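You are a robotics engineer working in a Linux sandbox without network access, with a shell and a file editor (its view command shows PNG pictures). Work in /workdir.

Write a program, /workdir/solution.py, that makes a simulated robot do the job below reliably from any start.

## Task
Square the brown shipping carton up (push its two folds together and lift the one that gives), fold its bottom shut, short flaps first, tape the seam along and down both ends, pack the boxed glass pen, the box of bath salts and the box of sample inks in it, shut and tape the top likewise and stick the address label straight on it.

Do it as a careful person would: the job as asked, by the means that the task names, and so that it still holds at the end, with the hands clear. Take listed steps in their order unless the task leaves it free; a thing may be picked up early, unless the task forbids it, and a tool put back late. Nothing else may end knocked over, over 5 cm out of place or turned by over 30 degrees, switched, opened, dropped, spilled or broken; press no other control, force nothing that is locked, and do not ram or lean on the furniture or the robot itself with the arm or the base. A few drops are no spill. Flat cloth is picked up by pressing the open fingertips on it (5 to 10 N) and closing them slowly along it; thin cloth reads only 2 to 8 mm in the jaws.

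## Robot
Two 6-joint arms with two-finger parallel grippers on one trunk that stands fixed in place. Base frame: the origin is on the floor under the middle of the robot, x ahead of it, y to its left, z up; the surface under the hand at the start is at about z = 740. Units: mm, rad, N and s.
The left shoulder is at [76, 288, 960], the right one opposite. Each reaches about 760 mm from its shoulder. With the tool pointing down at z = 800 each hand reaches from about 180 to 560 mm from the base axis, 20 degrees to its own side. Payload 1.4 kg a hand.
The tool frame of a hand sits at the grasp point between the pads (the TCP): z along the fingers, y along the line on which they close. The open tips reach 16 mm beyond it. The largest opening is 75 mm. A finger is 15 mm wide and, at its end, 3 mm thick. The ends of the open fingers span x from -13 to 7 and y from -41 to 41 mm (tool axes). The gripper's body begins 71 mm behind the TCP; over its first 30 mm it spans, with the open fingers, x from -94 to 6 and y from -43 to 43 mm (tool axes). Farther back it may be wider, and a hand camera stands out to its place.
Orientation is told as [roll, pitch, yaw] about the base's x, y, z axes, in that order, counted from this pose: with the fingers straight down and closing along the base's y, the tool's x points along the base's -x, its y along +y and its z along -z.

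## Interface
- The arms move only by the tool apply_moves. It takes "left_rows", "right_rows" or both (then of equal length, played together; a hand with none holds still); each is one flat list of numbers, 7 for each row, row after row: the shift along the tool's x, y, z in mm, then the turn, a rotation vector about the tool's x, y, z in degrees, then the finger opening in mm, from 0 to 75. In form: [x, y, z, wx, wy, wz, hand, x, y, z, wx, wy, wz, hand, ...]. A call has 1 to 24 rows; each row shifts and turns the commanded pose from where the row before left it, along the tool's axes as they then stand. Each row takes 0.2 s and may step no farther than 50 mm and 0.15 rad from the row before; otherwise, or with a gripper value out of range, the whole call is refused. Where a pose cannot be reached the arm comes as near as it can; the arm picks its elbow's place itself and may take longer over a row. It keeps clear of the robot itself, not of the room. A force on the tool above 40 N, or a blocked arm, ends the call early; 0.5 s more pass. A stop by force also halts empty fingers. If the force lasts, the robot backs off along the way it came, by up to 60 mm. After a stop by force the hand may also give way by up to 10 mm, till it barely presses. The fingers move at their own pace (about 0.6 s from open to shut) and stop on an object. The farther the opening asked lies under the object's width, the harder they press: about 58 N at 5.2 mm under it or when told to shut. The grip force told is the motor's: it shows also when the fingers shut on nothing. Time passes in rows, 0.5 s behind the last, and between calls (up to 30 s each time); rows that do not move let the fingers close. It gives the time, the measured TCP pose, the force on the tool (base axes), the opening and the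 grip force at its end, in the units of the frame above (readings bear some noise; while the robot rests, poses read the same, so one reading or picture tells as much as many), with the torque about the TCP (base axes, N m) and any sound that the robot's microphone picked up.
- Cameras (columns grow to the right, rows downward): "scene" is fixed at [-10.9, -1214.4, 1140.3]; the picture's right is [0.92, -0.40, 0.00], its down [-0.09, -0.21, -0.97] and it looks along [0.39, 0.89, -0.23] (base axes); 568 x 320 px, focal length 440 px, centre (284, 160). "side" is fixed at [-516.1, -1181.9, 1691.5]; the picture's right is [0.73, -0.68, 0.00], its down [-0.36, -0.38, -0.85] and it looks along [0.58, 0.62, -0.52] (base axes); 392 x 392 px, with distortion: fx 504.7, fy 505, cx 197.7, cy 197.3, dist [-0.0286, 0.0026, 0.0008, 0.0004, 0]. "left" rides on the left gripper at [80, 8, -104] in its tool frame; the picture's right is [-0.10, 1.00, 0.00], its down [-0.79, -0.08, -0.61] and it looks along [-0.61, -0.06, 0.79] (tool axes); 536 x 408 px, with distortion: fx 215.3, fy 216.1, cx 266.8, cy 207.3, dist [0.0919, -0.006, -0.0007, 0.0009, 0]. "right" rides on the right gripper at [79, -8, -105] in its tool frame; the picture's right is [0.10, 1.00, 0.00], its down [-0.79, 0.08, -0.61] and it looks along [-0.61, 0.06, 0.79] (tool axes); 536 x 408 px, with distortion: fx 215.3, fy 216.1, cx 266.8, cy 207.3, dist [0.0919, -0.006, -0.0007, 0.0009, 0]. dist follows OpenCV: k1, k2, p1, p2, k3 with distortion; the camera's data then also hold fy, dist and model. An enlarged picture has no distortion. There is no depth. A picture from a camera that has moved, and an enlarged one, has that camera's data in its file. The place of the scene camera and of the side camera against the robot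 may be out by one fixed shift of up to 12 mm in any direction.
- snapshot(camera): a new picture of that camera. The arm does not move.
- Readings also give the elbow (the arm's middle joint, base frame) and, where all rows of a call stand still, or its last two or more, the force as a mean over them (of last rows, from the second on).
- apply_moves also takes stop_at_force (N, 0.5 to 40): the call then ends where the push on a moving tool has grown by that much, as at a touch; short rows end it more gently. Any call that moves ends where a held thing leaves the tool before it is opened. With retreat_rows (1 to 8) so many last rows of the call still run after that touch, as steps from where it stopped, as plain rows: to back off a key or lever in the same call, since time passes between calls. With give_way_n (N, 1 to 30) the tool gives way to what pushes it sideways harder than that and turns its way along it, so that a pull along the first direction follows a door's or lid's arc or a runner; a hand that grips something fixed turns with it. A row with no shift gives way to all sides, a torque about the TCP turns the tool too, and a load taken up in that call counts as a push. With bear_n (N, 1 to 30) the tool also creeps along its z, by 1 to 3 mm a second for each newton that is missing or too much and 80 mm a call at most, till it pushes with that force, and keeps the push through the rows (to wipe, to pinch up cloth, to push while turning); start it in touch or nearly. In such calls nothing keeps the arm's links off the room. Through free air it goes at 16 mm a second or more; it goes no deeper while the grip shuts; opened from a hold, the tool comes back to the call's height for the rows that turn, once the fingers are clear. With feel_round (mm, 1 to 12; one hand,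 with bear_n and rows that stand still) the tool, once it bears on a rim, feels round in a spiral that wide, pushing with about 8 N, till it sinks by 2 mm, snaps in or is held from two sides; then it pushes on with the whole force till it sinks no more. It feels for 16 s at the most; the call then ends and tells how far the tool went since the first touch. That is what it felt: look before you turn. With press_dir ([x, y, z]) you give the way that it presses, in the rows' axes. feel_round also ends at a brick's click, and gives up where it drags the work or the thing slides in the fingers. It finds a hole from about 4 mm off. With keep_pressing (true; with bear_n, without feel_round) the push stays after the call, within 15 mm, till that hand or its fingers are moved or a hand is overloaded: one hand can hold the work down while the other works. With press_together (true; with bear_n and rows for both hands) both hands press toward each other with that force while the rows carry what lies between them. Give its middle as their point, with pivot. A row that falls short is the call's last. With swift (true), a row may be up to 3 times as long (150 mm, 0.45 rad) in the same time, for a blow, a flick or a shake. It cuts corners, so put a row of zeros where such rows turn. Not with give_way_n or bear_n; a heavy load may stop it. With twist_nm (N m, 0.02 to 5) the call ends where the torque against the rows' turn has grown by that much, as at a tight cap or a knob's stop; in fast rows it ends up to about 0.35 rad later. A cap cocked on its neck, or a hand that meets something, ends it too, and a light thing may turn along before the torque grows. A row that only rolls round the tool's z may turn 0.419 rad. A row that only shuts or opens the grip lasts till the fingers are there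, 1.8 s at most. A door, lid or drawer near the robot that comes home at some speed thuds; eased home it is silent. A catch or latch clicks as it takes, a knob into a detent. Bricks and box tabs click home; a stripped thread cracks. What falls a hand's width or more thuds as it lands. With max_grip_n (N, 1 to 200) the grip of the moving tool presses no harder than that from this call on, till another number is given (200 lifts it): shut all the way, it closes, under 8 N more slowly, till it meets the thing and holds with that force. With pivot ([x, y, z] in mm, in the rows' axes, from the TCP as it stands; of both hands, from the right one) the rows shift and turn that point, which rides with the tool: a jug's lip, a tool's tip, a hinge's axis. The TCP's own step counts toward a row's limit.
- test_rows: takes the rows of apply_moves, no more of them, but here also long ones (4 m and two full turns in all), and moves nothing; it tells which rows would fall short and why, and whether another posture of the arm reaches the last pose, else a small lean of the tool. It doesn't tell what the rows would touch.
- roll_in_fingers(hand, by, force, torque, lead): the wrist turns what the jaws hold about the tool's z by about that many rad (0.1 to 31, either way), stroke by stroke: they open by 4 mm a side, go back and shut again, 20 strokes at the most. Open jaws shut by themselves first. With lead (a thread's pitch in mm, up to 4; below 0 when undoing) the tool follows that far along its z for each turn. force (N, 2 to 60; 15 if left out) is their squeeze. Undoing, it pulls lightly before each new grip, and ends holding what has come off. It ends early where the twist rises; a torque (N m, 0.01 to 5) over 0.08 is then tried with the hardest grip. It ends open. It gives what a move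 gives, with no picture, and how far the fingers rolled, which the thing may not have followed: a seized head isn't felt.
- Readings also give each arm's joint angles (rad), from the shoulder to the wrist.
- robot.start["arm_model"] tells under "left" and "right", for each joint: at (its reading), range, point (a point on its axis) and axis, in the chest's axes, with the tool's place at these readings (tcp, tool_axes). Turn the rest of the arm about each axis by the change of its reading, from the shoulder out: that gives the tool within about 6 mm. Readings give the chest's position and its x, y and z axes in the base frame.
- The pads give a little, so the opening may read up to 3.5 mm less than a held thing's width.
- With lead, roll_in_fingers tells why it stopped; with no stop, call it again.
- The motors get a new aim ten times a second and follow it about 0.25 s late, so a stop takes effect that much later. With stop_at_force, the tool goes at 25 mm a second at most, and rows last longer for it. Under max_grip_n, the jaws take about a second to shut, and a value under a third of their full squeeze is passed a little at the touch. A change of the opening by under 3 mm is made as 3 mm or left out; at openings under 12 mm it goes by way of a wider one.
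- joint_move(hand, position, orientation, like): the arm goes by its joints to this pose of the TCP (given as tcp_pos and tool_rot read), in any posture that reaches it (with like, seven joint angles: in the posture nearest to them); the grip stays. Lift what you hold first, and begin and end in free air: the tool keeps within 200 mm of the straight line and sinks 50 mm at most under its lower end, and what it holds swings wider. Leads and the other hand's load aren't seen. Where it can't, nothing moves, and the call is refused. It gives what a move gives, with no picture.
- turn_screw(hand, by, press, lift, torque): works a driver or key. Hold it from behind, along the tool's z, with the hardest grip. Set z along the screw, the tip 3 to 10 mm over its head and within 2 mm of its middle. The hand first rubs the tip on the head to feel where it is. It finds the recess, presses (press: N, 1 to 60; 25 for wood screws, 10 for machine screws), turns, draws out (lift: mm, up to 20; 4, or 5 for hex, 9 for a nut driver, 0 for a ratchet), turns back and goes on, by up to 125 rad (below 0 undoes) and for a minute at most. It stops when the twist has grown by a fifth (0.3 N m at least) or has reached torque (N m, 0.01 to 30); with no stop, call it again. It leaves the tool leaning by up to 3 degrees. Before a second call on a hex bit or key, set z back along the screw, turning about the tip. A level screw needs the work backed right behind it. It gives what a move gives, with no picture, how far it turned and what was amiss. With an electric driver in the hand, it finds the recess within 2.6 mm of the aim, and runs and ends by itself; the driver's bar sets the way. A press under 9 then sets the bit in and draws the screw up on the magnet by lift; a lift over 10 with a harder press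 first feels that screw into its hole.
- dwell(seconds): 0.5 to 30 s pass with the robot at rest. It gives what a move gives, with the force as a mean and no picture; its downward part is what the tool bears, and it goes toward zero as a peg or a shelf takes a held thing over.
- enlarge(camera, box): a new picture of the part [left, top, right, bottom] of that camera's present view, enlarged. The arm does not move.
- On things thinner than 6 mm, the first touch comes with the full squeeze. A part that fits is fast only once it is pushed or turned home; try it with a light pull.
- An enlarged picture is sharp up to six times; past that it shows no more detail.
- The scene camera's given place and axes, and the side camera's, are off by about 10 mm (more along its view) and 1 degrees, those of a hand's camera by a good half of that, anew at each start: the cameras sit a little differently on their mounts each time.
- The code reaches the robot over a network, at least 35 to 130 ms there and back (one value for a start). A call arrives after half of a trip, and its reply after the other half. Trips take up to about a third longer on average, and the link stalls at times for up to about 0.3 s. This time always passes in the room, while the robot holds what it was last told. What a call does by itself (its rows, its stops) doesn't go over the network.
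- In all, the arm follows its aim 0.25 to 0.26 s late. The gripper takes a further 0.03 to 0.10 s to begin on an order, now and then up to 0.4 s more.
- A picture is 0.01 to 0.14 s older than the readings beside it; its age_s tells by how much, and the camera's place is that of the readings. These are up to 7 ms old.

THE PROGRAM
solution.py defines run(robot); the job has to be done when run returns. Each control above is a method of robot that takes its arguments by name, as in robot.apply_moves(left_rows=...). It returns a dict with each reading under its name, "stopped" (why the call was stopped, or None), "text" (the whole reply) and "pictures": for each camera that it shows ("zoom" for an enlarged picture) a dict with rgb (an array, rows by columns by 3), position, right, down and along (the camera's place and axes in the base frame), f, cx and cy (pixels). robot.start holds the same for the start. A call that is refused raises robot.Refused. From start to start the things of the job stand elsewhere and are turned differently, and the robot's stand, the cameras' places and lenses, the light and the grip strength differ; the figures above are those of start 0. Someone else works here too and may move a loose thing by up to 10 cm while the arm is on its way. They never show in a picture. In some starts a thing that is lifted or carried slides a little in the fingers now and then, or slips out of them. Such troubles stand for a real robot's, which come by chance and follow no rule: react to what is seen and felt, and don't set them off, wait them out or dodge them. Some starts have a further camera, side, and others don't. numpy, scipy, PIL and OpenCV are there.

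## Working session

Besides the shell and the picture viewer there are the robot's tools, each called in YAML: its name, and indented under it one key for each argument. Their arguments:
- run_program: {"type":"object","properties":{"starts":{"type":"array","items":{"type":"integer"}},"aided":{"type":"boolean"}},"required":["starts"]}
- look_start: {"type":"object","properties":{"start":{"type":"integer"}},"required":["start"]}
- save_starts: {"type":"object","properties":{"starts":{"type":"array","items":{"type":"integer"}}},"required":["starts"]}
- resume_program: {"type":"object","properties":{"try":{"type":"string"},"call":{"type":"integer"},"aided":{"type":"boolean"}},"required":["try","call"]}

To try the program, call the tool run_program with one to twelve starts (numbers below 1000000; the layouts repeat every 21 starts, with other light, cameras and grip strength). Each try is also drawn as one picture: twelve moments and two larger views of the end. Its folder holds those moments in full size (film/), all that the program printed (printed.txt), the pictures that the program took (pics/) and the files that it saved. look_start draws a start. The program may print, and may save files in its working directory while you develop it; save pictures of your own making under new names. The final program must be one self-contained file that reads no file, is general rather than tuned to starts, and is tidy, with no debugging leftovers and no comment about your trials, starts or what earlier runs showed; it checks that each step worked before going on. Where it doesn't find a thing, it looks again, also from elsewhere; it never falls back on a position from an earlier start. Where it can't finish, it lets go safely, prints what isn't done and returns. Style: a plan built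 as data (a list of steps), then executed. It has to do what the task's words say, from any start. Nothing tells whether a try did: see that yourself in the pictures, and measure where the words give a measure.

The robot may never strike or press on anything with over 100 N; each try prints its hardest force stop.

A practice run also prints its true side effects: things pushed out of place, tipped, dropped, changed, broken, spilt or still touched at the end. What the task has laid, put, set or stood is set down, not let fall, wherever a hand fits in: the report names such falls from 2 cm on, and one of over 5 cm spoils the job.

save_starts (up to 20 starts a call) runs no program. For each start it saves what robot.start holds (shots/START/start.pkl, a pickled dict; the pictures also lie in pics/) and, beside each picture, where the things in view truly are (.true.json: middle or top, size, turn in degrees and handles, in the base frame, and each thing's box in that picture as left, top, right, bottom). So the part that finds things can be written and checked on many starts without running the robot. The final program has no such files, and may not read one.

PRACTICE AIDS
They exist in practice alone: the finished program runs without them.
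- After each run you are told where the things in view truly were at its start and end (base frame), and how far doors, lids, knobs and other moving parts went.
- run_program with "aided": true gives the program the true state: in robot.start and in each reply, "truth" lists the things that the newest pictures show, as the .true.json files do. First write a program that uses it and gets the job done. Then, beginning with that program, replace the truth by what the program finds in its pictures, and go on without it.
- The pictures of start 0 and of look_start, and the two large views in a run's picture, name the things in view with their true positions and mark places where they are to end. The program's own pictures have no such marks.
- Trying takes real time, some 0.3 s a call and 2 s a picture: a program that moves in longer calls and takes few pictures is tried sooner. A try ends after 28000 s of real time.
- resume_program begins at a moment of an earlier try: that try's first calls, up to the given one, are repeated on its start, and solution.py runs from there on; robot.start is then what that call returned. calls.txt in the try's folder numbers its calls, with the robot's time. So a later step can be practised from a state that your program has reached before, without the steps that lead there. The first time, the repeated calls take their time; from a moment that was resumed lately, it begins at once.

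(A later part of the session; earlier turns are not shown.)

```bash
cd /workdir && cat src/rig.py src/carton.py
```

```text
# ----------------------------------------------------------------------------------------------------------------------
# Moving and looking
# ----------------------------------------------------------------------------------------------------------------------

TRUNK = [Box(pose(), [-200, -400, 800], [118, 400, 896]), Box(pose(), [-110, -45, 800], [-10, 45, 1800])]
Way = namedtuple("Way", "poses qs picks cost")


def joint_line(a, b, step=0.04):
    return np.linspace(a, b, 2 + int(np.abs(b - a).max() / step))[1:]


class Rig:
    """Both arms, their cameras and the things that they must keep clear of."""

    def __init__(self, robot):
        self.robot = robot
        self.left, self.right = self.arms = [Arm(name, robot.start) for name in HANDS]
        self.obstacles = {}
        self.random = np.random.default_rng(0)

    def other(self, arm):
        return self.right if arm is self.left else self.left

    def call(self, name, **arguments):
        reply = getattr(self.robot, name)(**arguments)
        if "left_tcp_pos" in reply:
            for arm in self.arms:
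                arm.read(reply)
        return reply

    def look(self, arm, at=None, span=None):
        """A picture of the hand's camera, or one enlarged to so many mm around a point."""
        if at is None:
            picture = Picture(self.call("snapshot", camera=arm.name)["pictures"][arm.name])
        else:
            seen = apply(inv(arm.tool @ arm.camera), at)
            (u, v), half = arm.lens.project(seen)[0], np.clip(arm.lens.focal[0] * span / 2 / seen[2], 34, 200)
            u, v = np.clip(u, 1.3 * half, arm.lens.width - 1.3 * half), np.clip(v, half, arm.lens.height - half)
            box = [int(k) for k in (u - 1.3 * half, v - half, u + 1.3 * half, v + half)]
            picture = Picture(self.call("enlarge", camera=arm.name, box=box)["pictures"]["zoom"])
        return self.placed(arm, picture)

    def placed(self, arm, picture):
        picture.arm, picture.bent, picture.tool = arm, arm.bent, arm.tool
        picture.frame, picture.own = picture.tool @ arm.camera, arm.own_mask(picture)
        other = self.other(arm)
        centres, radii = other.balls(other.q)
        picture.blockers = np.column_stack([centres[0], radii])
        grey = picture.find_grey()
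        picture.grey = arm.grey = arm.grey if grey is None else grey
        return picture

    def play(self, paths, pushes=None, **options):
        """Moves arms through rows of joint angles, together. Tells whether they went all the way."""
        count, pushes = max(len(path) for path in paths.values()), pushes or {}
        rows, states = {arm: [] for arm in paths}, {arm: [] for arm in paths}
        for k in range(count):
            aims = {}
            for arm, path in paths.items():
                q = path[min(k, len(path) - 1)]
                arm.way = np.where(np.abs(q - arm.goal) > 1e-3, np.sign(q - arm.goal), arm.way)
                if arm in pushes:
                    arm.push = pushes[arm][min(k, len(pushes[arm]) - 1)]
                arm.goal, aims[arm] = q, arm.aim(q)
            parts = 1 + int(max(max(np.divide(gap(arm.sent, aims[arm]), (49, 8.4))) for arm in paths))
            for arm in paths:
                start = arm.sent
                for part in range(parts):
                    aim = blend(start, aims[arm], (part + 1) / parts)
                    step, arm.sent = inv(arm.sent) @ aim, aim
                    rows[arm].append([*step[:3, 3], *np.degrees(logm(step[:3, :3])), arm.grip])
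                    states[arm].append((arm.sent, arm.goal, arm.push))
        for first in range(0, len(next(iter(rows.values()))), 24):
            batch = {arm.name + "_rows": np.ravel(rows[arm][first:first + 24]).tolist() for arm in paths}
            reply = self.call("apply_moves", **batch, **options)
            short = dict(re.findall(r"(left|right) hand out of reach\D*(\d+)", reply["text"]))
            if reply["stopped"] or short:
                for arm in paths:
                    if reply["stopped"] or arm.name in short:
                        arm.resume()
                    else:
                        arm.sent, arm.goal, arm.push = states[arm][first + min(map(int, short.values())) - 1]
                return False
        return True

    def align(self, arm):
        """In free air, makes sure that the robot's commanded pose is the one that the arm's model holds."""
        arm.lead, arm.push, arm.thrust = np.zeros(6), np.zeros(6), np.zeros(3)
        arm.goal = arm.q
        arm.sent = arm.aim(arm.goal)
        angles = Rotation.from_matrix(arm.sent[:3, :3] @ DOWN.T).as_euler("xyz")
        self.call("joint_move", hand=arm.name, position=arm.sent[:3, 3].tolist(), orientation=angles.tolist())

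    def settle(self, *arms, within=1.2, at=TIP, rounds=4):
        """Corrects the aims until the tools have come to where they are wanted."""
        for _ in range(rounds):
            off = [arm for arm in arms if np.linalg.norm(apply(arm.tool, at) - apply(arm.target, at)) > within
                   or gap(arm.tool, arm.target)[1] > 0.7 * within]
            if not off:
                return
            for arm in off:
                error = arm.goal - arm.q
                error[np.abs(error) < 1e-3] = 0
                arm.lead = np.clip(arm.lead + 0.9 * error, -0.35, 0.35)
                arm.way = np.where(error != 0, np.sign(error), arm.way)
            self.play({arm: [arm.goal] for arm in off})

    def fingers(self, openings, **options):
        for arm, opening in openings.items():
            arm.grip = float(opening)
        return self.play({arm: [arm.goal] * 4 for arm in openings}, **options)

    def straight(self, goals, thrusts=None, step=25.0, degrees=6.0, rows=1, at=TIP, **options):
        """Moves tools together along straight lines, each to a pose or through a list of poses.

        Thrusts are the forces with which the point "at" of a tool shall push when it gets to these poses."""
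        point = {arm: pose(at[arm] if isinstance(at, dict) else at) for arm in goals}
        keys = {arm: np.array([arm.target, *np.reshape(poses, (-1, 4, 4))]) @ point[arm] for arm, poses in goals.items()}
        count = len(next(iter(keys.values()))) - 1
        marks = [k + (part + 1) / parts for k in range(count)
                 for parts in [max(rows, *(len(line(poses[k:k + 2], step, degrees)) for poses in keys.values()))]
                 for part in range(parts)]
        paths, pushes = {}, {}
        for arm, poses in keys.items():
            legs = [int(np.ceil(mark)) - 1 for mark in marks]
            paths[arm] = arm.follow([blend(poses[k], poses[k + 1], mark - k) for k, mark in zip(legs, marks)] @ inv(point[arm]))
            if paths[arm] is None:
                raise Trouble(f"the {arm.name} arm cannot follow its way")
            forces = np.vstack([arm.thrust, np.broadcast_to((thrusts or {}).get(arm, np.zeros(3)), (count, 3))])
            pushes[arm] = [arm.bend_for(q, forces[k] + (mark - k) * (forces[k + 1] - forces[k]), point[arm][:3, 3])
                           for q, k, mark in zip(paths[arm], legs, marks)]
            arm.thrust = forces[-1]
        return self.play(paths, pushes, **options)

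    def clearance(self, arm, qs, ignore=(), grip=None, other=None, touched=()):
        """For rows of joint angles, how near the arm and its load come to anything.

        The other arm counts where it stands, or at the given angles; ignore names obstacles, "table" or "arm".
        The touched boxes count as well, but not for the fingertips."""
        centres, radii = arm.balls(qs, grip)
        room = np.full(len(centres), 200.0)
        if "table" not in ignore:
            room = np.minimum(room, (centres[..., 2] - radii - TABLE).min(axis=1))
        for box in TRUNK:
            room = np.minimum(room, (box.distance(centres[:, 4:]) - radii[4:]).min(axis=1))
        shoulder = np.linalg.norm(centres[:, 15:, None] - centres[:, None, :4], axis=-1) - radii[15:, None] - radii[:4]
        room = np.minimum(room, shoulder.min(axis=(1, 2)))
        for name, boxes in self.obstacles.items():
            if name not in ignore:
                for box in boxes:
                    room = np.minimum(room, (box.distance(centres) - radii).min(axis=1))
        for box in touched:
            apart = box.distance(centres[:, :-8]) - radii[:-8]
            room = np.minimum(room, (apart + np.where(radii[:-8] < 8.5, 8, 0)).min(axis=1))
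        if "arm" not in ignore:
            partner = self.other(arm)
            theirs, their_radii = partner.balls(partner.goal if other is None else other)
            squares = ((centres ** 2).sum(-1)[:, :, None] + (theirs ** 2).sum(-1)[:, None]
                       - 2 * centres @ theirs.transpose(0, 2, 1))
            apart = np.sqrt(np.maximum(squares, 0)) - radii[:, None] - their_radii
            room = np.minimum(room, apart.min(axis=(1, 2)) - 8)
        return room

    def plan(self, arm, layers, costs=0.0, links=None, touched=None, others=None, room=5.0, **scene):
        """Finds the best row of poses, one out of each layer, or None.

        Links tell which choice may follow which; else any that differs little may. For each layer, touched gives
        boxes that only the fingertips may come near, and others the other arm's angles."""
        layers = np.asarray(layers)
        qs, slack = (a.reshape(layers.shape[:2] + a.shape[1:]) for a in arm.chain.inverse(layers))
        price = np.where(slack > 0, costs + 60 * np.maximum(0.3 - slack, 0) ** 2, np.inf)
        alive, totals, parents = [], None, []
        for k in range(len(layers)):
            here = np.flatnonzero(np.isfinite(price[k]))
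            if k and len(here):
                steps = np.abs(qs[k, here, None] - qs[k - 1, alive[-1]])
                allowed = steps.max(axis=2) < 0.9
                if links is not None:
                    allowed &= links[np.ix_(here, alive[-1])]
                ways = np.where(allowed, totals + 6 * (steps ** 2).sum(axis=2), np.inf)
                here, ways = here[allowed.any(axis=1)], ways[allowed.any(axis=1)]
            if not len(here):
                return None
            free = self.clearance(arm, qs[k, here], other=None if others is None else others[k],
                                  touched=touched[k] if touched else (), **scene)
            good = free >= room
            if not good.any():
                return None
            totals = price[k, here[good]] + 0.01 * np.maximum(25 - free[good], 0) ** 2
            if k:
                totals += ways[good].min(axis=1)
                parents.append(ways[good].argmin(axis=1))
            alive.append(here[good])
        picks = [np.argmin(totals)]
        for parent in parents[::-1]:
            picks.insert(0, parent[picks[0]])
        picks = [options[pick] for options, pick in zip(alive, picks)]
        rows = np.arange(len(layers))
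        return Way(layers[rows, picks], qs[rows, picks], picks, totals.min())

    def choose(self, arm, ways, costs=0.0, **options):
        """The best of several rows of poses, or None."""
        return self.plan(arm, np.swapaxes(ways, 0, 1), np.divide(costs, len(ways[0])), np.eye(len(ways), dtype=bool), **options)

    def plan_both(self, wishes):
        """Ways for both arms that keep clear of each other, or None. The wishes are the arguments of plan."""
        best = None
        for first, second in (self.arms, self.arms[::-1]):
            one = self.plan(first, **{**wishes[first], "ignore": (*wishes[first].get("ignore", ()), "arm")})
            if one is None:
                return None
            opening, first.grip = first.grip, wishes[first].get("grip", first.grip)
            two = self.plan(second, **wishes[second], others=one.qs)
            first.grip = opening
            if two is not None and (best is None or one.cost + two.cost < sum(way.cost for way in best.values())):
                best = {first: one, second: two}
        return best

    def route(self, arm, goal, ignore=(), margin=22.0):
        """A way through free air from where the arm stands to these joint angles, or None."""
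        start = arm.goal
        ends = np.array([start, goal])
        near_ends = np.minimum(self.clearance(arm, ends, ignore) - 2, margin)
        weight = np.array([1.0, 1, 0.8, 0.5, 0.4, 0.25])

        def free(a, b):
            qs = joint_line(a, b)
            away = np.abs((qs[:, None] - ends) * weight).sum(axis=2)
            return (self.clearance(arm, qs, ignore) >= np.minimum(margin, (near_ends + 40 * away).min(axis=1))).all()

        def grow(tree, towards, reach):
            nodes, parents = tree
            k = np.argmin((((np.array(nodes) - towards) * weight) ** 2).sum(axis=1))
            distance = np.linalg.norm((towards - nodes[k]) * weight)
            new = nodes[k] + (towards - nodes[k]) * min(1, reach / max(distance, 1e-9))
            if not free(nodes[k], new):
                return None
            nodes.append(new)
            parents.append(k)
            return new

        def branch(tree):
            k, nodes = len(tree[0]) - 1, []
            while k >= 0:
                nodes.append(tree[0][k])
                k = tree[1][k]
            return nodes

        way = [start, goal] if free(start, goal) else None
        trees = [([start], [-1]), ([goal], [-1])]
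        for n in range(1500):
            if way:
                break
            towards = blend_angles(start, goal, self.random.random()) + self.random.normal(0, 0.25 + n / 1200, 6) / np.sqrt(weight)
            new = grow(trees[n % 2], np.clip(towards, arm.chain.low, arm.chain.high), self.random.uniform(0.08, 0.5))
            if new is not None and grow(trees[1 - n % 2], new, 9) is not None:
                way = branch(trees[0])[::-1] + branch(trees[1])[1:]
        if not way:
            return None
        if len(way) > 2:
            way = [start] + [q for a, b in zip(way, way[1:]) for q in joint_line(a, b, 0.2)]
            for _ in range(40):
                i, j = np.sort(self.random.integers(0, len(way), 2))
                if j > i + 1 and free(way[i], way[j]):
                    way = way[:i + 1] + list(joint_line(way[i], way[j], 0.2)) + way[j + 1:]
        return np.array([q for a, b in zip(way, way[1:]) for q in joint_line(a, b, 0.02)])

    def travel(self, arm, goal, ignore=(), pace=1.0):
        """Takes the arm through free air to a pose or to joint angles."""
        if np.ndim(goal) == 2:
            (goal,), (slack,) = arm.chain.inverse(goal)
            if slack < -0.03:
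                raise Trouble(f"a pose is out of the {arm.name} arm's reach")
        for _ in range(3):
            way = self.route(arm, goal, ignore)
            if way is None:
                break
            tools = arm.chain.motions(np.vstack([arm.goal, way]))[:, 5] @ arm.chain.tool
            lengths = [max(np.divide(gap(a, b), (38, 6.8))) for a, b in zip(tools, tools[1:])]
            lengths = np.maximum(lengths, np.abs(np.diff(np.vstack([arm.goal, way]), axis=0)).max(axis=1) / 0.16) / pace
            marks = np.r_[0, np.cumsum(lengths)]
            stops = np.linspace(0, marks[-1], 2 + int(marks[-1]))[1:]
            rows = np.column_stack([np.interp(stops, marks, column) for column in np.vstack([arm.goal, way]).T])
            arm.push, arm.thrust = np.zeros(6), np.zeros(3)
            if self.play({arm: rows}):
                return
        raise Trouble(f"the {arm.name} arm finds no free way")


def blend_angles(a, b, s):
    return a + s * (b - a)
# ----------------------------------------------------------------------------------------------------------------------
# The carton
# ----------------------------------------------------------------------------------------------------------------------

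LENGTH, WIDTH, HEIGHT, FLAP, BOARD = 230.0, 150.0, 111.0, 76.0, 3.5
WALLS = ("front", "right", "back", "left")
SHORT_WALLS, LONG_WALLS = ("left", "right"), ("front", "back")
TOP, BOTTOM = 1, -1


class Carton:
    """The carton's frame lies in its middle, x toward its right wall and z toward its top.

    The corner angle is 0 when it is flat and 90 when it is square; a flap's angle is 0 in line with its wall
    and 90 when it is shut."""

    def __init__(self, frame, corner=90.0, flaps=None):
        self.frame, self.corner = frame, corner
        self.flaps = dict(flaps or {(wall, end): 0.0 for wall in WALLS for end in (TOP, BOTTOM)})

    def copy(self, frame=None, corner=None):
        return Carton(self.frame if frame is None else frame, self.corner if corner is None else corner, self.flaps)

    def wall(self, name):
        """The frame in the middle of a wall's board, with y pointing out of the carton and z toward its top."""
        across = rot(Z, -self.corner)[:, 0]
        middle, turned = {"front": (-across * WIDTH / 2, 0), "right": (X * LENGTH / 2, -self.corner),
                          "back": (across * WIDTH / 2, 180), "left": (-X * LENGTH / 2, 180 - self.corner)}[name]
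        return self.frame @ pose(middle, rot(Z, turned)) @ pose(Y * BOARD / 2)

    def flap(self, name, end, angle=None):
        """The frame in the middle of a flap's crease, with y on its outer side and z toward its free edge."""
        angle = self.flaps[name, end] if angle is None else angle
        height = HEIGHT / 2 - (BOARD if name in SHORT_WALLS else 0)
        return self.wall(name) @ pose(Z * end * height, np.diag([end, 1.0, end]) @ rot(X, angle))

    def panels(self):
        """A box for each wall and flap."""
        boxes = {}
        for name in WALLS:
            half = np.array([WIDTH, BOARD, HEIGHT - 2 * BOARD] if name in SHORT_WALLS else [LENGTH, BOARD, HEIGHT]) / 2
            boxes[name] = Box(self.wall(name), -half, half)
            for end in (TOP, BOTTOM):
                boxes[name, end] = Box(self.flap(name, end), [3 - half[0], -BOARD / 2, 0], [half[0] - 3, BOARD / 2, FLAP])
        return boxes

    def corners(self):
        signs = np.mgrid[-1:2:2, -1:2:2, -1:2:2].reshape(3, -1).T
        return np.vstack([apply(box.frame, signs * box.half) for box in self.panels().values()])

    def rested(self):
        """The same carton, lowered or raised on to the table."""
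        return self.copy(shifted(self.frame, Z * (TABLE - self.corners()[:, 2].min())))


def lying_carton(site, corner):
    """The carton on its front wall, whose middle is at a site on the table, with its x along the site's."""
    across = WIDTH / 2 * rot(Y, -corner)[:, 0]
    return Carton(site @ pose(across + BOARD * Z, axes(Y, X)), corner)
```

```bash
cd /workdir && cat src/handling.py
```

```text
# ----------------------------------------------------------------------------------------------------------------------
# Handling the carton with the fingertips
# ----------------------------------------------------------------------------------------------------------------------


def downward_turns(count=90, rolls=16):
    """Orientations of a tool, spread evenly from straight down to a little above level."""
    k = np.arange(count) + 0.5
    heights, bearings = -1 + 1.15 * k / count, k * np.pi * (3 - np.sqrt(5))
    ways = np.column_stack([np.sqrt(1 - heights ** 2) * np.cos(bearings), np.sqrt(1 - heights ** 2) * np.sin(bearings), heights])
    return np.array([axes(way, Z) @ rot(Z, roll) for way in ways for roll in np.arange(rolls) * 360 / rolls])


ANY_TURN = downward_turns()
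TABLE_TOP = Box(pose(), [0, -2000, 0], [2000, 2000, TABLE])


def touching(point, normal, turns):
    """For each orientation, the tool's pose with which the fingertips touch a surface at this point."""
    depth = (-(normal @ turns) @ TIP_CORNERS.T).max(axis=-1)
    return poses_of(point + depth[..., None] * normal - turns @ TIP, turns)


def fingertip_layers(points, normals, lean, flat_side=0.35, weight=1.0):
    """The poses with which closed fingertips may touch each of these points, leaning by so much at most, and their costs."""
    leans, grippy = np.degrees(np.arccos(-normals @ ANY_TURN[:, :, 2].T)), -normals @ ANY_TURN[:, :, 0].T < flat_side
    return dict(layers=[touching(point, normal, ANY_TURN) for point, normal in zip(points, normals)],
                costs=np.where(grippy & (leans < lean), weight * (leans / 60) ** 2, np.inf))


def paired_turns(rolls, leans):
    """Orientations with which both open fingertips touch a face that looks along y, and which may follow which."""
    turns = np.array([rot(Y, roll) @ axes(-Y, X) @ rot(Y, lean) for roll in rolls for lean in leans])
    roll, lean = np.divmod(np.arange(len(turns)), len(leans))
    return turns, (roll[:, None] == roll) & (np.abs(lean[:, None] - lean) <= 2), np.tile(leans, len(rolls))


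Carry = namedtuple("Carry", "ways grips pushes end")
Fold = namedtuple("Fold", "ways pushes angles radius creases")
Touch = namedtuple("Touch", "tip tilt force", defaults=[0 * Z])
Hold = namedtuple("Hold", "corner left right")
Phase = namedtuple("Phase", "holds settle wait", defaults=[False, 0])


def at_folds(corner, share=1.0, left_off=(0, 0, 0), right_off=(0, 0, 0)):
    """The left fingertips on the table at the left fold, and the right ones pushing the right fold toward them."""
    sine, cosine, beyond = np.sin(np.radians(corner)), np.cos(np.radians(corner)), max(corner - 90, 0)
    fold = np.array([LENGTH / 2 + WIDTH * cosine + BOARD * sine + 5 - beyond / 15, 0, WIDTH * sine - 3.2 + beyond / 10])
    force = share * np.interp(corner, [5, 8, 12, 20, 30, 45, 60, 90], [24, 22, 19, 14, 10, 7, 5, 4])
    push, down = force * unit(fold + LENGTH / 2 * X), (2 + 0.15 * force) * (not np.any(left_off))
    return Hold(corner, Touch(np.add([-117, 0, 1], left_off), np.interp(corner, [60, 100], [45, 57]), push * [1, 1, 0] - down * Z),
                Touch(fold + right_off, np.interp(corner, [0, 30, 80, 110], [0, -10, -10, 8]), -push))


def on_top(corner, along=0.0, down=0.0, above=0.0, left_off=(0, 0, 0)):
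    """The right fingertips on the upper wall of the lying carton, and the left ones at its left fold or beside it."""
    top = rot(Y, -corner) @ X * WIDTH + [20, 0, 2 * BOARD + above]
    return Hold(corner, at_folds(max(corner, 100), 0.3, left_off).left, Touch(top, -12, np.array([-along, 0, -down])))


ASIDE = (-115, 0, 170)
RAISING = [Phase([at_folds(2, 0, (-18, 0, 40), (15, 0, 48)), at_folds(2, 0, (-7, 0, 0.5), (10, 0, 0))], settle=True),
           Phase([at_folds(2, 0)] + [at_folds(corner) for corner in (2, 5, 8, 13)]),
           Phase([at_folds(corner) for corner in (19, 24, 30, 42, 54)]),
           Phase([at_folds(corner) for corner in (66, 78, 90, 100, 108, 116)], wait=12),
           Phase([at_folds(104, 0), at_folds(90, 0), at_folds(76, 0), at_folds(62, 0, right_off=(10, 0, 0)),
                  at_folds(62, 0, right_off=(15, 0, 50))])]


def overbending(corner, wait=15):
    """The phases that take the walls from their resting angle to their stop, from where they spring back square."""
    return [Phase([on_top(corner, above=25)], settle=True),
            Phase([on_top(corner), on_top(corner, 1, 3), on_top((corner + 90) / 2, 1.5, 3.5), on_top(90, 2, 4),
                   on_top(100, 1.5, 5), on_top(110, 1, 6)]),
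            Phase([on_top(110, 1, 6, left_off=off) for off in ((-18, 0, 14), (-50, 0, 70), ASIDE)]),
            Phase([on_top(angle, 0, 6, left_off=ASIDE) for angle in (120, 128, 136)], wait=wait),
            Phase([on_top(angle, 0, down, left_off=ASIDE) for angle, down in ((125, 4), (114, 3), (102, 2), (90, 1))]
                  + [on_top(90, above=30, left_off=ASIDE)])]


class Handling:
    """What the two hands do with the carton."""

    def __init__(self, rig):
        self.rig, self.carton = rig, None

    def place_carton(self, carton):
        self.carton = carton
        self.rig.obstacles["carton"] = list(carton.panels().values())

    def go_to(self, ways, grips=None):
        """Takes the hands through free air to where their ways begin."""
        rig = self.rig
        rig.fingers(grips or dict.fromkeys(ways, 0))
        for arm, way in ways.items():
            rig.travel(arm, way.qs[0])
        rig.settle(*ways, within=1.2)

    def plan_touches(self, tracks, stages, away=20, **limits):
        """Ways for the closed fingertips along rows of points and normals, from and to a little off the surface."""
        wishes, touched = {}, [[TABLE_TOP, *stage.panels().values()] for stage in stages[:1] + stages + stages[-1:]]
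        for arm, track in tracks.items():
            points, normals = np.array([track[0], *track, track[-1]]).swapaxes(0, 1)
            points[[0, -1]] += away * normals[[0, -1]]
            wishes[arm] = dict(**fingertip_layers(points, normals, **limits), grip=0, ignore=("carton", "table"), room=4, touched=touched)
        return self.rig.plan_both(wishes)

    def slide(self, site, goal):
        """Drags the flat carton from one site to another under two fingertips."""
        rig, sites = self.rig, [site] + line([site, goal], 40, 8)
        spots = {rig.left: [-40, 0, 9.0], rig.right: [190, 0, 12.5]}
        ways = self.plan_touches({arm: [(apply(s, spot), Z) for s in sites] for arm, spot in spots.items()},
                                 [lying_carton(s, 2) for s in sites], lean=30)
        if not ways:
            raise Trouble("the hands cannot slide the carton")
        self.go_to(ways)
        rig.straight({arm: way.poses[[1, 1]] for arm, way in ways.items()}, {arm: [0 * Z, -5 * Z] for arm in ways}, rows=3)
        drag = {arm: 1.7 * unit(apply(goal, spot) - apply(site, spot) + 1e-6) - 5 * Z for arm, spot in spots.items()}
        rig.straight({arm: way.poses[2:-1] for arm, way in ways.items()}, drag, step=10)
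        rig.straight({arm: way.poses[-2:] for arm, way in ways.items()}, rows=3)
        self.place_carton(lying_carton(goal, 2))

    def plan_bending(self, site, phases):
        """Ways for both hands' closed fingertips through the holds of these phases, or None."""
        def hand(grip, pitch):
            turned = site[:3, :3] @ rot(X, pitch) @ axes(rot(Y, -grip.tilt) @ -Z, -Y)
            return pose(apply(site, grip.tip) - turned @ TIP, turned)
        holds, pitches = [hold for phase in phases for hold in phase.holds], np.arange(-24, 49, 12)
        touched = [[TABLE_TOP, *lying_carton(site, hold.corner).panels().values()] for hold in holds]
        return self.rig.plan_both({
            arm: dict(layers=[[hand(getattr(hold, arm.name), pitch) for pitch in pitches] for hold in holds], costs=(pitches / 40) ** 2,
                      links=np.abs(pitches[:, None] - pitches) <= 12, grip=0, ignore=("carton", "table"), touched=touched, room=2)
            for arm in self.rig.arms})

    def bend(self, site, phases, ways):
        """Takes the fingertips through the phases, and checks that the carton has kept up with them."""
        rig, first = self.rig, 0
        self.go_to(ways)
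        for phase in phases:
            part, first = slice(first, first + len(phase.holds)), first + len(phase.holds)
            thrusts = {arm: [site[:3, :3] @ getattr(hold, arm.name).force for hold in phase.holds] for arm in ways}
            rig.straight({arm: way.poses[part] for arm, way in ways.items()}, thrusts, rows=4)
            self.note(phase.holds[-1].corner)
            if phase.settle:
                rig.settle(rig.right, within=0.6)
            if max(gap(arm.tool, arm.target)[0] for arm in ways) > 28:
                raise Trouble("the fingertips have slipped off the carton")
            if phase.wait:
                rig.call("dwell", seconds=phase.wait)

    def plan_carry(self, carton, keys, driver):
        """How the hands carry the carton between its short walls through these frames, or None.

        The driver's open fingertips turn it; it pivots on the closed fingertips of the other hand."""
        frames = [carton.copy(frame).rested().frame for frame in line([carton.frame, *keys], 70, 15)]
        frames = [carton.frame] * 2 + [shifted(frame, 20 * Z) for frame in [carton.frame] + frames] + frames[-1:] * 2
        stages = [carton.copy(frame) for frame in frames]
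        rolls = np.add.outer([90, 270], np.arange(-45, 46, 15)).ravel()
        turns, links, leans = paired_turns(rolls, np.arange(-21, 29, 7))
        wishes, pushes = {}, {}
        for arm in self.rig.arms:
            name = max(SHORT_WALLS, key=lambda wall: arm.side * carton.wall(wall)[1, 3])
            faces = np.array([stage.wall(name) for stage in stages])
            faces[[0, -1]] = faces[[0, -1]] @ pose(22 * Y)
            if arm is driver:
                wishes[arm] = dict(layers=faces[:, None] @ touching(Y * BOARD / 2, Y, turns), costs=(leans / 25) ** 2, links=links, grip=75)
            else:
                wishes[arm] = dict(**fingertip_layers((faces @ pose(Y * BOARD / 2))[:, :3, 3], faces[:, :3, 1], 38), grip=0)
            wishes[arm].update(ignore=("carton",), touched=[list(stage.panels().values()) for stage in stages])
            pushes[arm] = -faces[:, :3, 1]
        ways = self.rig.plan_both(wishes)
        return ways and Carry(ways, {arm: wishes[arm]["grip"] for arm in ways}, pushes, stages[-1])

    def carry(self, plan, force=7.0):
        rig, (ways, grips, pushes, end) = self.rig, plan
        self.go_to(ways, grips)
        rig.straight({arm: shifted(way.poses[1], 2 * pushes[arm][1]) for arm, way in ways.items()}, rows=5)
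        rig.straight({arm: way.poses[1] for arm, way in ways.items()}, {arm: force * pushes[arm][1] for arm in ways}, rows=4)
        self.note("clamped")
        for part in np.array_split(np.arange(2, len(pushes[rig.left]) - 1), 4):
            rig.straight({arm: way.poses[part] for arm, way in ways.items()}, {arm: force * pushes[arm][part] for arm in ways}, step=12, degrees=3)
            self.note("carried")
        rig.straight({arm: way.poses[-2:] for arm, way in ways.items()}, rows=4)
        self.place_carton(end)

    def plan_folding(self, strokes, angles, radius):
        """Ways for the closed fingertips to fold flaps through these angles, or None.

        Strokes give for each hand a flap and the place along its crease."""
        stages = [self.carton.copy() for _ in angles]
        for stage, angle in zip(stages, angles):
            stage.flaps.update({flap: angle for flap, _ in strokes.values()})
        tracks = {arm: [(apply(stage.flap(*flap), [place, BOARD / 2, radius(angle)]), stage.flap(*flap)[:3, 1]) for stage, angle in zip(stages, angles)]
                  for arm, (flap, place) in strokes.items()}
        ways = self.plan_touches(tracks, stages, away=14, lean=80, flat_side=1, weight=4)
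        return ways and Fold(ways, {arm: -np.array(track)[:, 1] for arm, track in tracks.items()}, angles, radius,
                             {arm: self.carton.flap(*flap, 0) for arm, (flap, _) in strokes.items()})

    def push_flaps(self, plan, angles, moments, **options):
        """Takes the fingertips to where the flaps have these angles, bearing on them with these moments in N mm.

        Gives the angle that the flaps have reached."""
        places = np.interp(angles, plan.angles, np.arange(len(plan.angles)))
        steps = [(min(int(place), len(plan.angles) - 2), place) for place in places]
        goals = {arm: [blend(way.poses[k + 1], way.poses[k + 2], place - k) for k, place in steps] for arm, way in plan.ways.items()}
        pushes = {arm: np.array([unit(push[k] + (place - k) * (push[k + 1] - push[k])) for k, place in steps]) for arm, push in plan.pushes.items()}
        self.rig.straight(goals, {arm: push * np.divide(moments, plan.radius(angles))[:, None] for arm, push in pushes.items()}, **options)
        off = sum((apply(arm.tool, TIP) - apply(arm.target, TIP)) @ crease[:3, :3] for arm, crease in plan.creases.items())
        _, y, z = off / len(goals) + rot(X, angles[-1]) @ Z * plan.radius(angles[-1])
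        return np.degrees(np.arctan2(-y, z))

    def fold(self, plan, moment):
        """Folds two flaps toward each other step by step, pushing as hard as they turn out to need."""
        self.go_to(plan.ways)
        angle, extra, last = self.push_flaps(plan, plan.angles[:1], [0]), 0.0, plan.angles[-1]
        for _ in range(40):
            aim = min(angle + 9, last)
            angle = self.push_flaps(plan, [aim], [moment(aim) + extra], rows=3)
            self.note(f"{aim:.0f} {angle:.0f} M {moment(aim) + extra:.0f}")
            if aim == last and angle > last - 3:
                return moment(aim) + extra
            extra = np.clip(extra + 12 * (aim - angle - 1), -0.6 * moment(aim), 550)
        raise Trouble("the flaps do not fold")
```

```bash
cd /workdir && cat dev/harness.py exp/common.py exp/h.py exp/e7.py exp/e12.py exp/e13.py exp/e19.py exp/e20.py; cat tools/dry.py build.sh
```

```text
# ---- development harness (never part of the final program) ----
import pickle, os, sys, time, traceback, io
np.set_printoptions(suppress=True, linewidth=220, precision=1)
class _P(pickle.Pickler):
    def persistent_id(self, o):
        if isinstance(o, type) and globals().get(o.__name__) is o and o.__module__ == __name__: return ('cls', o.__name__)
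        if isinstance(o, Tap): return ('tap', '')
    def reducer_override(self, o):
        c = type(o)
        if globals().get(c.__name__) is c and c.__module__ == __name__ and not isinstance(o, BaseException):
            d = dict(o.__dict__)
            if c is Picture:
                d = {k: v for k, v in d.items() if k not in ('colour','tint','warmth')}; d['rgb'] = d['rgb'].astype(np.uint8)
            return object.__new__, (c,), d
        return NotImplemented
class _U(pickle.Unpickler):
    def persistent_load(self, p): return globals()[p[1]] if p[0] == 'cls' else globals().get('TAP')
def _fix(self, d):
    self.__dict__.update(d); self.rgb = self.rgb.astype(np.float32)
Picture.__setstate__ = _fix
def dump(o, f):
    with open(f, 'wb') as h: _P(h).dump(o)
def load(f):
    with open(f, 'rb') as h: return _U(h).load()
SHORT = lambda n: n.replace('brown shipping carton', 'c').replace(' flap', '').replace('box of ', '').replace('boxed glass ', '').replace(' ', '_')
class Tap:
    def __init__(s, robot):
        s.robot = robot; s.start = robot.start; s.Refused = robot.Refused; s.n = 0; s.truth = {}; s.log = []; s.see(robot.start); s.verbose = True
    def see(s, r):
        for t in r.get('truth') or []: s.truth[SHORT(t['name'])] = dict(t, n=s.n)
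    def __getattr__(s, name):
        def f(**kw):
            r = getattr(s.robot, name)(**kw); s.n += 1; s.see(r)
            extra = [l for l in r['text'].split('\n') if l and not l.startswith(('time', 'left_', 'right_', 'chest', 'left joints', 'right joints', 'taken', 'stops so far', 'stopped in')) and 'of its own' not in l]
            if extra or r['stopped']: print('  >>', s.n, r['stopped'] or '', [e[:200] for e in extra])
            s.log.append(dict(n=s.n, name=name, r={k: v for k, v in r.items() if k not in ('pictures', 'text')}))
            return r
        return f
def hinges():
    t = TAP.truth; g = lambda k: ('%4.0f' % t[k]['now'] + ('' if t[k]['n'] == TAP.n else '?')) if k in t else '   -'
    c = t.get('c', {})
    return 'walls' + g('c_right_wall') + g('c_back_wall') + g('c_left_wall') + ' bot(l,r,f,b)' + ''.join(g(f'c_{k}_bottom') for k in ('left', 'right', 'front', 'back')) + ' top' + ''.join(g(f'c_{k}_top') for k in ('left', 'right', 'front', 'back')) + f" c{c.get('centre')} yaw {c.get('yaw')} tilt {c.get('tilt')}" + ('' if c.get('n') == TAP.n else '?')
def show(*arms, tag=''):
    for a in arms:
        print(TAP.n, tag, a.name[0], 'tip', apply(a.tool, TIP), 'err', apply(a.tool, TIP) - apply(a.target, TIP), 'dq', np.degrees(a.q - a.goal), 'F', a.force, 'w', a.width)
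def scene(name, cam='scene', at=None, span=500):
    p = Picture(TAP.start['pictures'][cam]) if cam in TAP.start.get('pictures', {}) else TAP.cams[cam]
    if at is None: d = TAP.snapshot(camera=cam)['pictures'][cam]
    else:
        c = apply(inv(p.read), at); u, v = p.project(c)[0]; hh = min(p.focal[0] * span / 2 / c[2], p.height / 2); hw = min(hh * p.width / p.height, p.width / 2)
        u = np.clip(u, hw, p.width - hw); v = np.clip(v, hh, p.height - hh)
        d = TAP.enlarge(camera=cam, box=[int(u - hw), int(v - hh), int(u + hw), int(v + hh)])['pictures']['zoom']
    cv2.imwrite(f'v{TAP.n:04d}_{name}.png', d['rgb'][..., ::-1])
def checkpoint(job, name):
    dump(dict(job=job, n=TAP.n, truth=TAP.truth, cams=TAP.cams), f'ck_{TAP.n:04d}_{name}.pkl'); print('CHECKPOINT', TAP.n, name)
def begin(robot, resume=None):
    global TAP
    TAP = Tap(robot)
    if resume:
        import glob
        d = load(sorted(glob.glob('/workdir/runs/' + resume))[-1]); TAP.n = d['n']; TAP.truth = d['truth']; TAP.cams = d['cams']; TAP.see(robot.start)
        for a in d['job'].rig.arms:
            if not hasattr(a,'weight'): a.carry(a.held)
            if not hasattr(a,'thrust'): a.thrust=np.zeros(3)
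            a.calibrate(a.errors)
        return d['job']
    TAP.cams = {c: Picture(p) for c, p in robot.start['pictures'].items()}
def draw(im, pic, segs, col, scale=1):
    for a, b in segs:
        P = np.linspace(a, b, 10); P = P[P[:, 2] > 10]
        if len(P) > 1: cv2.polylines(im, [(((pic.project(P) + .5) * scale - .5) * 16).round().astype(np.int32)], False, col, 1, cv2.LINE_AA, 4)
def sheet(tiles, cols, out='/tmp/m.png'):
    h = max(t.shape[0] for t in tiles); w = max(t.shape[1] for t in tiles)
    M = np.zeros((h * ((len(tiles) + cols - 1) // cols), w * cols, 3), np.uint8)
    for k, t in enumerate(tiles): M[k // cols * h:k // cols * h + t.shape[0], k % cols * w:k % cols * w + t.shape[1]] = t
    cv2.imwrite(out, M[..., ::-1])
def truth_carton(t=None, G=np.eye(4)):
    t = t or TAP.truth; parts = {k: v for k, v in t.items() if k.startswith('c_') and 'now' in v}
    newest = max(v.get('n', 0) for v in parts.values()); fresh = {k: v for k, v in parts.items() if v.get('n', 0) == newest}
    ws = [(v.get('n', 0), v['now'] if 'back' not in k else 180 - v['now']) for k, v in parts.items() if k.endswith('wall')]
    c = Carton(np.eye(4), max(ws)[1] if ws else 2.0)
    for (w, e) in c.flaps:
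        k = f"c_{w}_{'top' if e > 0 else 'bottom'}"
        if k in parts: c.flaps[w, e] = parts[k]['now']
    P = c.panels(); A, B = [], []
    for k, v in fresh.items():
        _, w, kind = k.split('_')
        if kind == 'wall': A.append(P[w].frame[:3, 3]); B.append(v['centre'])
        else:
            e = 1 if kind == 'top' else -1
            A += [P[w, e].frame[:3, 3], c.flap(w, e)[:3, 3]]; B += [v['centre'], v['pivot']]
    A, B = np.array(A), np.array(B, float); r = Rotation.align_vectors(B - B.mean(0), A - A.mean(0))[0].as_matrix()
    c.frame = pose(B.mean(0) - r @ A.mean(0), r); c.misfit = np.abs(apply(c.frame, A) - B).max(); c.frame = G @ c.frame
    return c
def describe(c):
    f = c.frame
    return f"at {f[:3,3]} x {f[:3,0].round(2).tolist()} z {f[:3,2].round(2).tolist()} corner {c.corner:.1f} bot(f,r,b,l) {np.array([c.flaps[w,-1] for w in WALLS])} top {np.array([c.flaps[w,1] for w in WALLS])}"
WHY=[False]; _plan=Rig.plan
def _plan_why(self,arm,layers,costs=0.0,links=None,touched=None,others=None,room=5.0,**scene):
    w=_plan(self,arm,layers,costs,links,touched,others,room,**scene)
    if w is None and WHY[0]:
        layers=np.asarray(layers); cs=np.broadcast_to(costs,layers.shape[:2]); out=[]
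        for k,l in enumerate(layers):
            qs,sl=arm.chain.inverse(l); ok=(sl>0)&np.isfinite(cs[k])
            if not ok.any(): out.append(f'{k}:reach({np.degrees(sl[np.isfinite(cs[k])].max()):.0f})'); continue
            kw=dict(other=None if others is None else others[k],touched=touched[k] if touched else (),**scene); f=self.clearance(arm,qs[ok],**kw)
            if f.max()<room:
                q=qs[ok][f.argmax()]; names=[n for n in list(self.obstacles)+['table','arm'] if self.clearance(arm,q,**{**kw,'ignore':(*kw.get('ignore',()),n)})[0]>f.max()+1e-6]
                if self.clearance(arm,q,**{**kw,'touched':()})[0]>f.max()+1e-6: names.append('touched')
                out.append(f'{k}:{f.max():.0f}{names or "body"}')
        print('  no plan',arm.name,len(layers),'layers:',' '.join(out) or 'no chain')
    return w
Rig.plan=_plan_why
class Job: pass
def truth_obstacles(rig, board_x):
    t=TAP.truth
    for k in ('pen','bath_salts','sample_inks','red_tape_gun','label_feeder'):
        if k in t:
            s=np.array(t[k]['size']); rig.obstacles[k]=[Box(pose(t[k]['centre'],rot(Z,t[k]['yaw'])),-s/2,s/2)]
    rig.obstacles['board']=[Box(pose([board_x,-200,TABLE],rot(Y,20)),[0,-300,0],[200,300,320])]
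def park(rig,arm):
    rig.travel(arm,np.array([-0.5,-0.2,1.9,1.2,1.57,0]))
def calibrate(job,views=7):
    rig=job.rig; cal=job.cal=Calibration(rig)
    for a in rig.arms[::-1]:
        p=Picture(rig.robot.start['pictures'][a.name]); print('mount',a.find_mount(p)); cal.add(rig.placed(a,p))
    for a in rig.arms[::-1]:
        park(rig,rig.other(a))
        for k in range(views):
            rig.travel(a,cal.next_view(a)); ok=cal.add(rig.look(a)); print(a.name,ok,round(cal.misfit,2),cal.places)
        print(a.errors)
def tframe(job,k):
    t=TAP.truth[k]; return job.G@pose(t['centre'],rot(Z,t['yaw']))
def t_obstacles(job):
    for k in ('pen','bath_salts','sample_inks','red_tape_gun','label_feeder'):
        if k in TAP.truth:
            s=np.array(TAP.truth[k]['size']); job.rig.obstacles[k]=[Box(tframe(job,k),-s/2,s/2)]
    if 'address_label' in TAP.truth:
        F=tframe(job,'address_label'); job.rig.obstacles['label_feeder']=[Box(F,[-60,-35,-75],[60,85,2]),Box(F,[-40,-60,-6],[40,57,4])]
def move_good(job,k,to):
    rig=job.rig; L=rig.left; F=tframe(job,k); s=np.array(TAP.truth[k]['size']); to=flat(*to,z=F[2,3])
    gs=[pose([0,0,s[2]/2-8],rot(Z,a)@rot(Y,t)@DOWN) for a in (0,180) for t in (0,-20,20,-35,35)]
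    up=lambda T,h=90: shifted(T,Z*h)
    del rig.obstacles[k]
    ways=[[up(F@g),F@g,up(F@g),up(blend(F,to,.5)@g),up(to@g),to@g] for g in gs]
    i,q,sc=rig.choose(L,ways,np.array([0,2,2,4,4]*2),ignore=('arm','table'),room=-2); print(k,i,sc); w=ways[i]
    rig.fingers({L:75}); rig.travel(L,q[0]); rig.settle(L); rig.straight({L:w[1]}); rig.settle(L)
    rig.fingers({L:0},max_grip_n=15); rig.fingers({L:0}); print('width',L.width)
    rig.straight({L:w[2:]}); rig.settle(L); rig.fingers({L:75},max_grip_n=200); rig.straight({L:w[4]})
    rig.obstacles[k]=[Box(to,-s/2,s/2)]
def wall():
    t=TAP.truth; return [t[k]['now'] for k in ('c_right_wall','c_left_wall')],t['c']['centre'],t['c']['yaw'],t['c']['tilt']
class H(Handling):
    def see(s,tag=''):
        s.place_carton(truth_carton(G=s.job.G)); print(TAP.n,tag,describe(s.carton)); return s.carton
    def note(s,tag):
        if globals().get('DRY'): return
        c=truth_carton(G=s.job.G); f=c.frame
        print(TAP.n,tag,*[f"{a.name[0]} err {apply(a.tool,TIP)-apply(a.target,TIP)} F {wrench(a)[0]}" for a in s.rig.arms],'|',f[:3,3],'x',f[:3,0].round(2).tolist(),'z',f[:3,2].round(2).tolist(),'c',round(c.corner,1),'bot',np.array([c.flaps[w,-1] for w in WALLS]).round().astype(int),'top',np.array([c.flaps[w,1] for w in WALLS]).round().astype(int))
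    def sync(s,tag=''):
        if not globals().get('DRY'): s.see(tag)
def hand(job):
    h=H(job.rig); h.job=job
    for k in list(job.rig.obstacles):
        if k=='c' or k in Carton(np.eye(4)).panels(): del job.rig.obstacles[k]
    return h
def tell(ways):
    for a,w in ways.items(): print(a.name,'cost',round(w.cost,1),'z',[p[:3,2].round(1).tolist() for p in w.poses[[1,len(w.poses)//2,-1]]],'q',np.degrees(w.qs[[1,-1]]).astype(int).tolist())
def lying(x,y,yaw): return pose([x,y,0],rot(Z,yaw)@axes(X,-Y))
def bottom_up(x,y,yaw): return pose([x,y,0],rot(Z,yaw)@axes(-Z,-Y))
def upright(x,y,yaw): return pose([x,y,0],rot(Z,yaw)@axes(Z,-Y))
def move(h,*keys,force=7,driver=None):
    rs=[r for r in (h.plan_carry(h.carton,keys,d) for d in ([driver] if driver else h.rig.arms)) if r]
    if not rs: raise Trouble('no carry')
    r=min(rs,key=lambda r:sum(w.cost for w in r.ways.values())); print(list(r.grips.values()))
    tell(r.ways); h.carry(r,force=force); h.sync('free')
def site_of(c):
    f=c.wall('front'); return flat(f[0,3],f[1,3],heading(f[:3,0]))
def rested_frames(c,keys,lift=0):
    fr=[c.copy(f).rested().frame for f in line([c.frame,*keys],60,15)]
    return [shifted(f,Z*lift) for f in fr[:-1]]+fr[-1:]
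def wrench(a):
    """force at the tip that explains the joints' bend beyond the feed-forward"""
    m=a.angles; aim=a.motors.inverse(a.sent)[0][0]; tau=(aim-m-FRICTION*a.way)*STIFFNESS
    tool,jac=(x[0] for x in a.chain.jacobians(a.q)); r=tool[:3,:3]@TIP
    A=(jac[:3].T+np.cross(jac[3:].T,r))*1e-3; w=1/(FRICTION*STIFFNESS+.02)
    return np.linalg.lstsq(A*w[:,None],tau*w,rcond=None)[0],(tau*1000).round()
def peek(rig,arm,eye,at,span=None,room=6):
    opts=[(r,ab) for r in range(-150,181,30) for ab in (10,20,30,36)]
    k,q,sc=rig.choose(arm,[[aimed(arm,eye,at,r,ab)] for r,ab in opts],np.array([ab/10 for r,ab in opts]),ignore=(),room=room)
    if k is None: print('no view',eye); return None
    rig.travel(arm,q[0]); return rig.look(arm,at,span) if span else rig.look(arm)
def run(robot):
    job=begin(robot,'009*/ck_0090*'); rig=job.rig; L,R=rig.arms
    for a in rig.arms: a.thrust=np.zeros(3)
    g=pose([-42,-17,-7],rot(Y,-30)@DOWN)
    def above():
        F=tframe(job,'red_tape_gun'); t_obstacles(job); w=[shifted(F@g,Z*60),F@g]
        rig.travel(R,w[0]); return F,w
    rig.fingers({R:75}); F,w=above(); rig.call('dwell',seconds=8); rig.look(R); print(TAP.truth['red_tape_gun']); F,w=above()
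    rig.settle(R); rig.straight({R:w[1]}); rig.settle(R); rig.fingers({R:0}); rig.fingers({R:0}); show(R)
    del rig.obstacles['red_tape_gun']; job.g=g
    rig.straight({R:w[0]}); show(R); rig.look(R); print(TAP.truth['red_tape_gun'])
    R.held=moved(inv(g),Box(np.eye(4),[-153,-62,-29],[153,62,29]).balls(25))
    T=flat(380,-80,50,830)
    rig.travel(R,T@g); show(R); rig.settle(R); show(R); print(np.degrees(R.lead),TAP.truth['red_tape_gun']); pics=[]
    for eye,at,span in (((135,-40,170),(135,-40,0),110),((200,-20,130),(135,-40,0),110),((170,60,110),(135,-40,0),110),((100,30,220),(60,-10,0),260),((220,-100,100),(135,-40,0),110)):
        p=peek(rig,L,apply(T,eye),apply(T,at),span)
        if p: pics.append(p)
    pics.append(rig.look(R)); park(rig,L)
    print(TAP.truth.keys(),TAP.truth['red_tape_gun'])
    dump(dict(pics=pics,G=T),'gun.pkl'); checkpoint(job,'gun')
def site_of(c):
    f=c.wall('front'); return flat(f[0,3],f[1,3],heading(f[:3,0]))
def run(robot):
    WHY[0]=True
    job=begin(robot,'009*/ck_0090*'); rig=job.rig; L,R=rig.arms; h=hand(job); t_obstacles(job); dry=globals().get('DRY')
    h.place_carton(lying_carton(job.C,2)); h.sync('start')
    goal=flat(390,-210,-106)
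    h.slide(job.C,goal); h.sync('slid'); site=site_of(h.carton); checkpoint(job,'slid')
    ph=RAISING+overbending(66); ways=h.plan_bending(site,ph); tell(ways); print([list(map(int,w.picks)) for w in ways.values()])
    h.bend(site,ph,ways); h.place_carton(lying_carton(site,90)); h.sync('square'); checkpoint(job,'square')
    move(h,bottom_up(395,-190,-16),force=6); checkpoint(job,'up')
def run(robot):
    WHY[0]=True
    job=begin(robot,'025*/ck_0125*'); rig=job.rig; L,R=rig.arms; h=hand(job); t_obstacles(job); dry=globals().get('DRY')
    h.see()
    move(h,bottom_up(420,-170,8),force=7); checkpoint(job,'up')
def side_of(c,arm,walls): return max(walls,key=lambda w: arm.side*c.wall(w)[1,3])
def back_off(h,p,M):
    last=p.angles[-1]; A=np.linspace(last,0.6*last-4,5)[1:]
    h.push_flaps(p,A,M*np.array([.7,.4,.1,0]),rows=2)
    h.rig.straight({a:shifted(a.target,22*Z) for a in p.ways}); h.sync('free')
def run(robot):
    WHY[0]=True
    job=begin(robot,'029*/ck_0160*'); rig=job.rig; L,R=rig.arms; h=hand(job); t_obstacles(job); dry=globals().get('DRY')
    c=h.see()
    p=h.plan_folding({a:((side_of(c,a,SHORT_WALLS),BOTTOM),0) for a in rig.arms},np.array([78,90,105,120,137]),lambda a:np.interp(a,[0,90,130],[62,56,52]))
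    M=h.fold(p,lambda a:np.interp(a,[78,137],[0,150])); rig.call('dwell',seconds=12); back_off(h,p,M); checkpoint(job,'short')
    for w in SHORT_WALLS: h.carton.flaps[w,BOTTOM]=90
    p=h.plan_folding({L:(('back',BOTTOM),-20),R:(('front',BOTTOM),20)},np.array([0,15,30,45,60,75,90]),lambda a:np.interp(a,[0,90],[62,56])); tell(p.ways)
    h.sync()
    M=h.fold(p,lambda a:np.interp(a,[0,16,30,50,90],[0,380,480,480,300])); rig.call('dwell',seconds=10); h.note('held'); scene('long',at=c.frame[:3,3]+50*Z)
    back_off(h,p,M); checkpoint(job,'long')
def back_off(h,p,M):
    last=p.angles[-1]; A=np.linspace(last,0.6*last-4,5)[1:]
    h.push_flaps(p,A,M*np.array([.7,.4,.1,0]),rows=2)
    h.rig.straight({a:shifted(a.target,22*Z) for a in p.ways}); h.sync('free')
def run(robot):
    WHY[0]=True
    job=begin(robot,'031*/ck_0197*'); rig=job.rig; L,R=rig.arms; h=hand(job); t_obstacles(job); dry=globals().get('DRY')
    c=h.see()
    for w in SHORT_WALLS: h.carton.flaps[w,BOTTOM]=90
    p=h.plan_folding({L:(('back',BOTTOM),-20),R:(('front',BOTTOM),20)},np.array([0,15,30,45,60,75,90]),lambda a:np.interp(a,[0,90],[60,54])); tell(p.ways)
    h.sync()
    M=h.fold(p,lambda a:np.interp(a,[0,14,25,55,70,90],[0,350,430,430,340,260])); rig.call('dwell',seconds=10); h.note('held'); scene('long',at=c.frame[:3,3]+50*Z)
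    back_off(h,p,M); checkpoint(job,'long')
"""dry run of solution.py on an ideal robot: python3 tools/dry.py START [truth-checkpoint glob]"""
import sys,pickle,os,glob,time
import numpy as np
os.makedirs('/tmp/dry',exist_ok=True); os.chdir('/tmp/dry')
exec(compile(open('/workdir/solution.py').read(),'solution.py','exec'))
class Dry:
    class Refused(Exception): pass
    def __init__(s,n): s.start=pickle.load(open(f'/workdir/shots/{n}/start.pkl','rb')); s.start.pop('truth',None); s.t=0
    def reply(s):
        r=dict(stopped=None,text='',time=s.t)
        for a in RIG[0].arms:
            m=a.goal-np.radians(a.errors[:6]); m=m-a.sag(m); T=a.motors.forward(m); j=np.zeros(7); j[JOINTS]=m
            r.update({a.name+'_tcp_pos':T[:3,3],a.name+'_tool_rot':Rotation.from_matrix(T[:3,:3]@DOWN.T).as_euler('xyz'),a.name+'_joint angles':j,a.name+'_contact_force':np.zeros(3),a.name+'_torque':np.zeros(3),a.name+'_grip_width':a.grip})
        return r
    def apply_moves(s,**k): s.t+=.5+.2*len(k.get('left_rows') or k.get('right_rows'))/7; return s.reply()
    def joint_move(s,**k): return s.reply()
    def dwell(s,**k): return s.reply()
    def snapshot(s,camera): return dict(stopped=None,text='',pictures={camera:s.start['pictures'].get(camera,s.start['pictures']['scene'])})
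    def enlarge(s,camera,box): return dict(stopped=None,text='',pictures={'zoom':s.start['pictures'].get(camera,s.start['pictures']['scene'])})
RIG=[]; _call=Rig.call
def call(self,*a,**k): RIG[:]=[self]; return _call(self,*a,**k)
Rig.call=call; DRY=True; t0=time.time(); d=Dry(int(sys.argv[1])); run(d); print('dry ok: robot s',round(d.t),'cpu s',round(time.time()-t0))
#!/bin/bash
# build.sh [extra files...]: sources + harness + extras -> solution.py ; no extras = final program
cd /workdir
python3 - "$@" <<'P'
import sys
parts=[open('src/'+f).read().strip('\n') for f in open('src/ORDER').read().split()]
if len(sys.argv)>1: parts+=[open(f).read().strip('\n') for f in ['dev/harness.py']+sys.argv[1:]]
s='\n\n\n'.join(parts)+'\n'
compile(s,'solution.py','exec'); open('solution.py','w').write(s)
P
```

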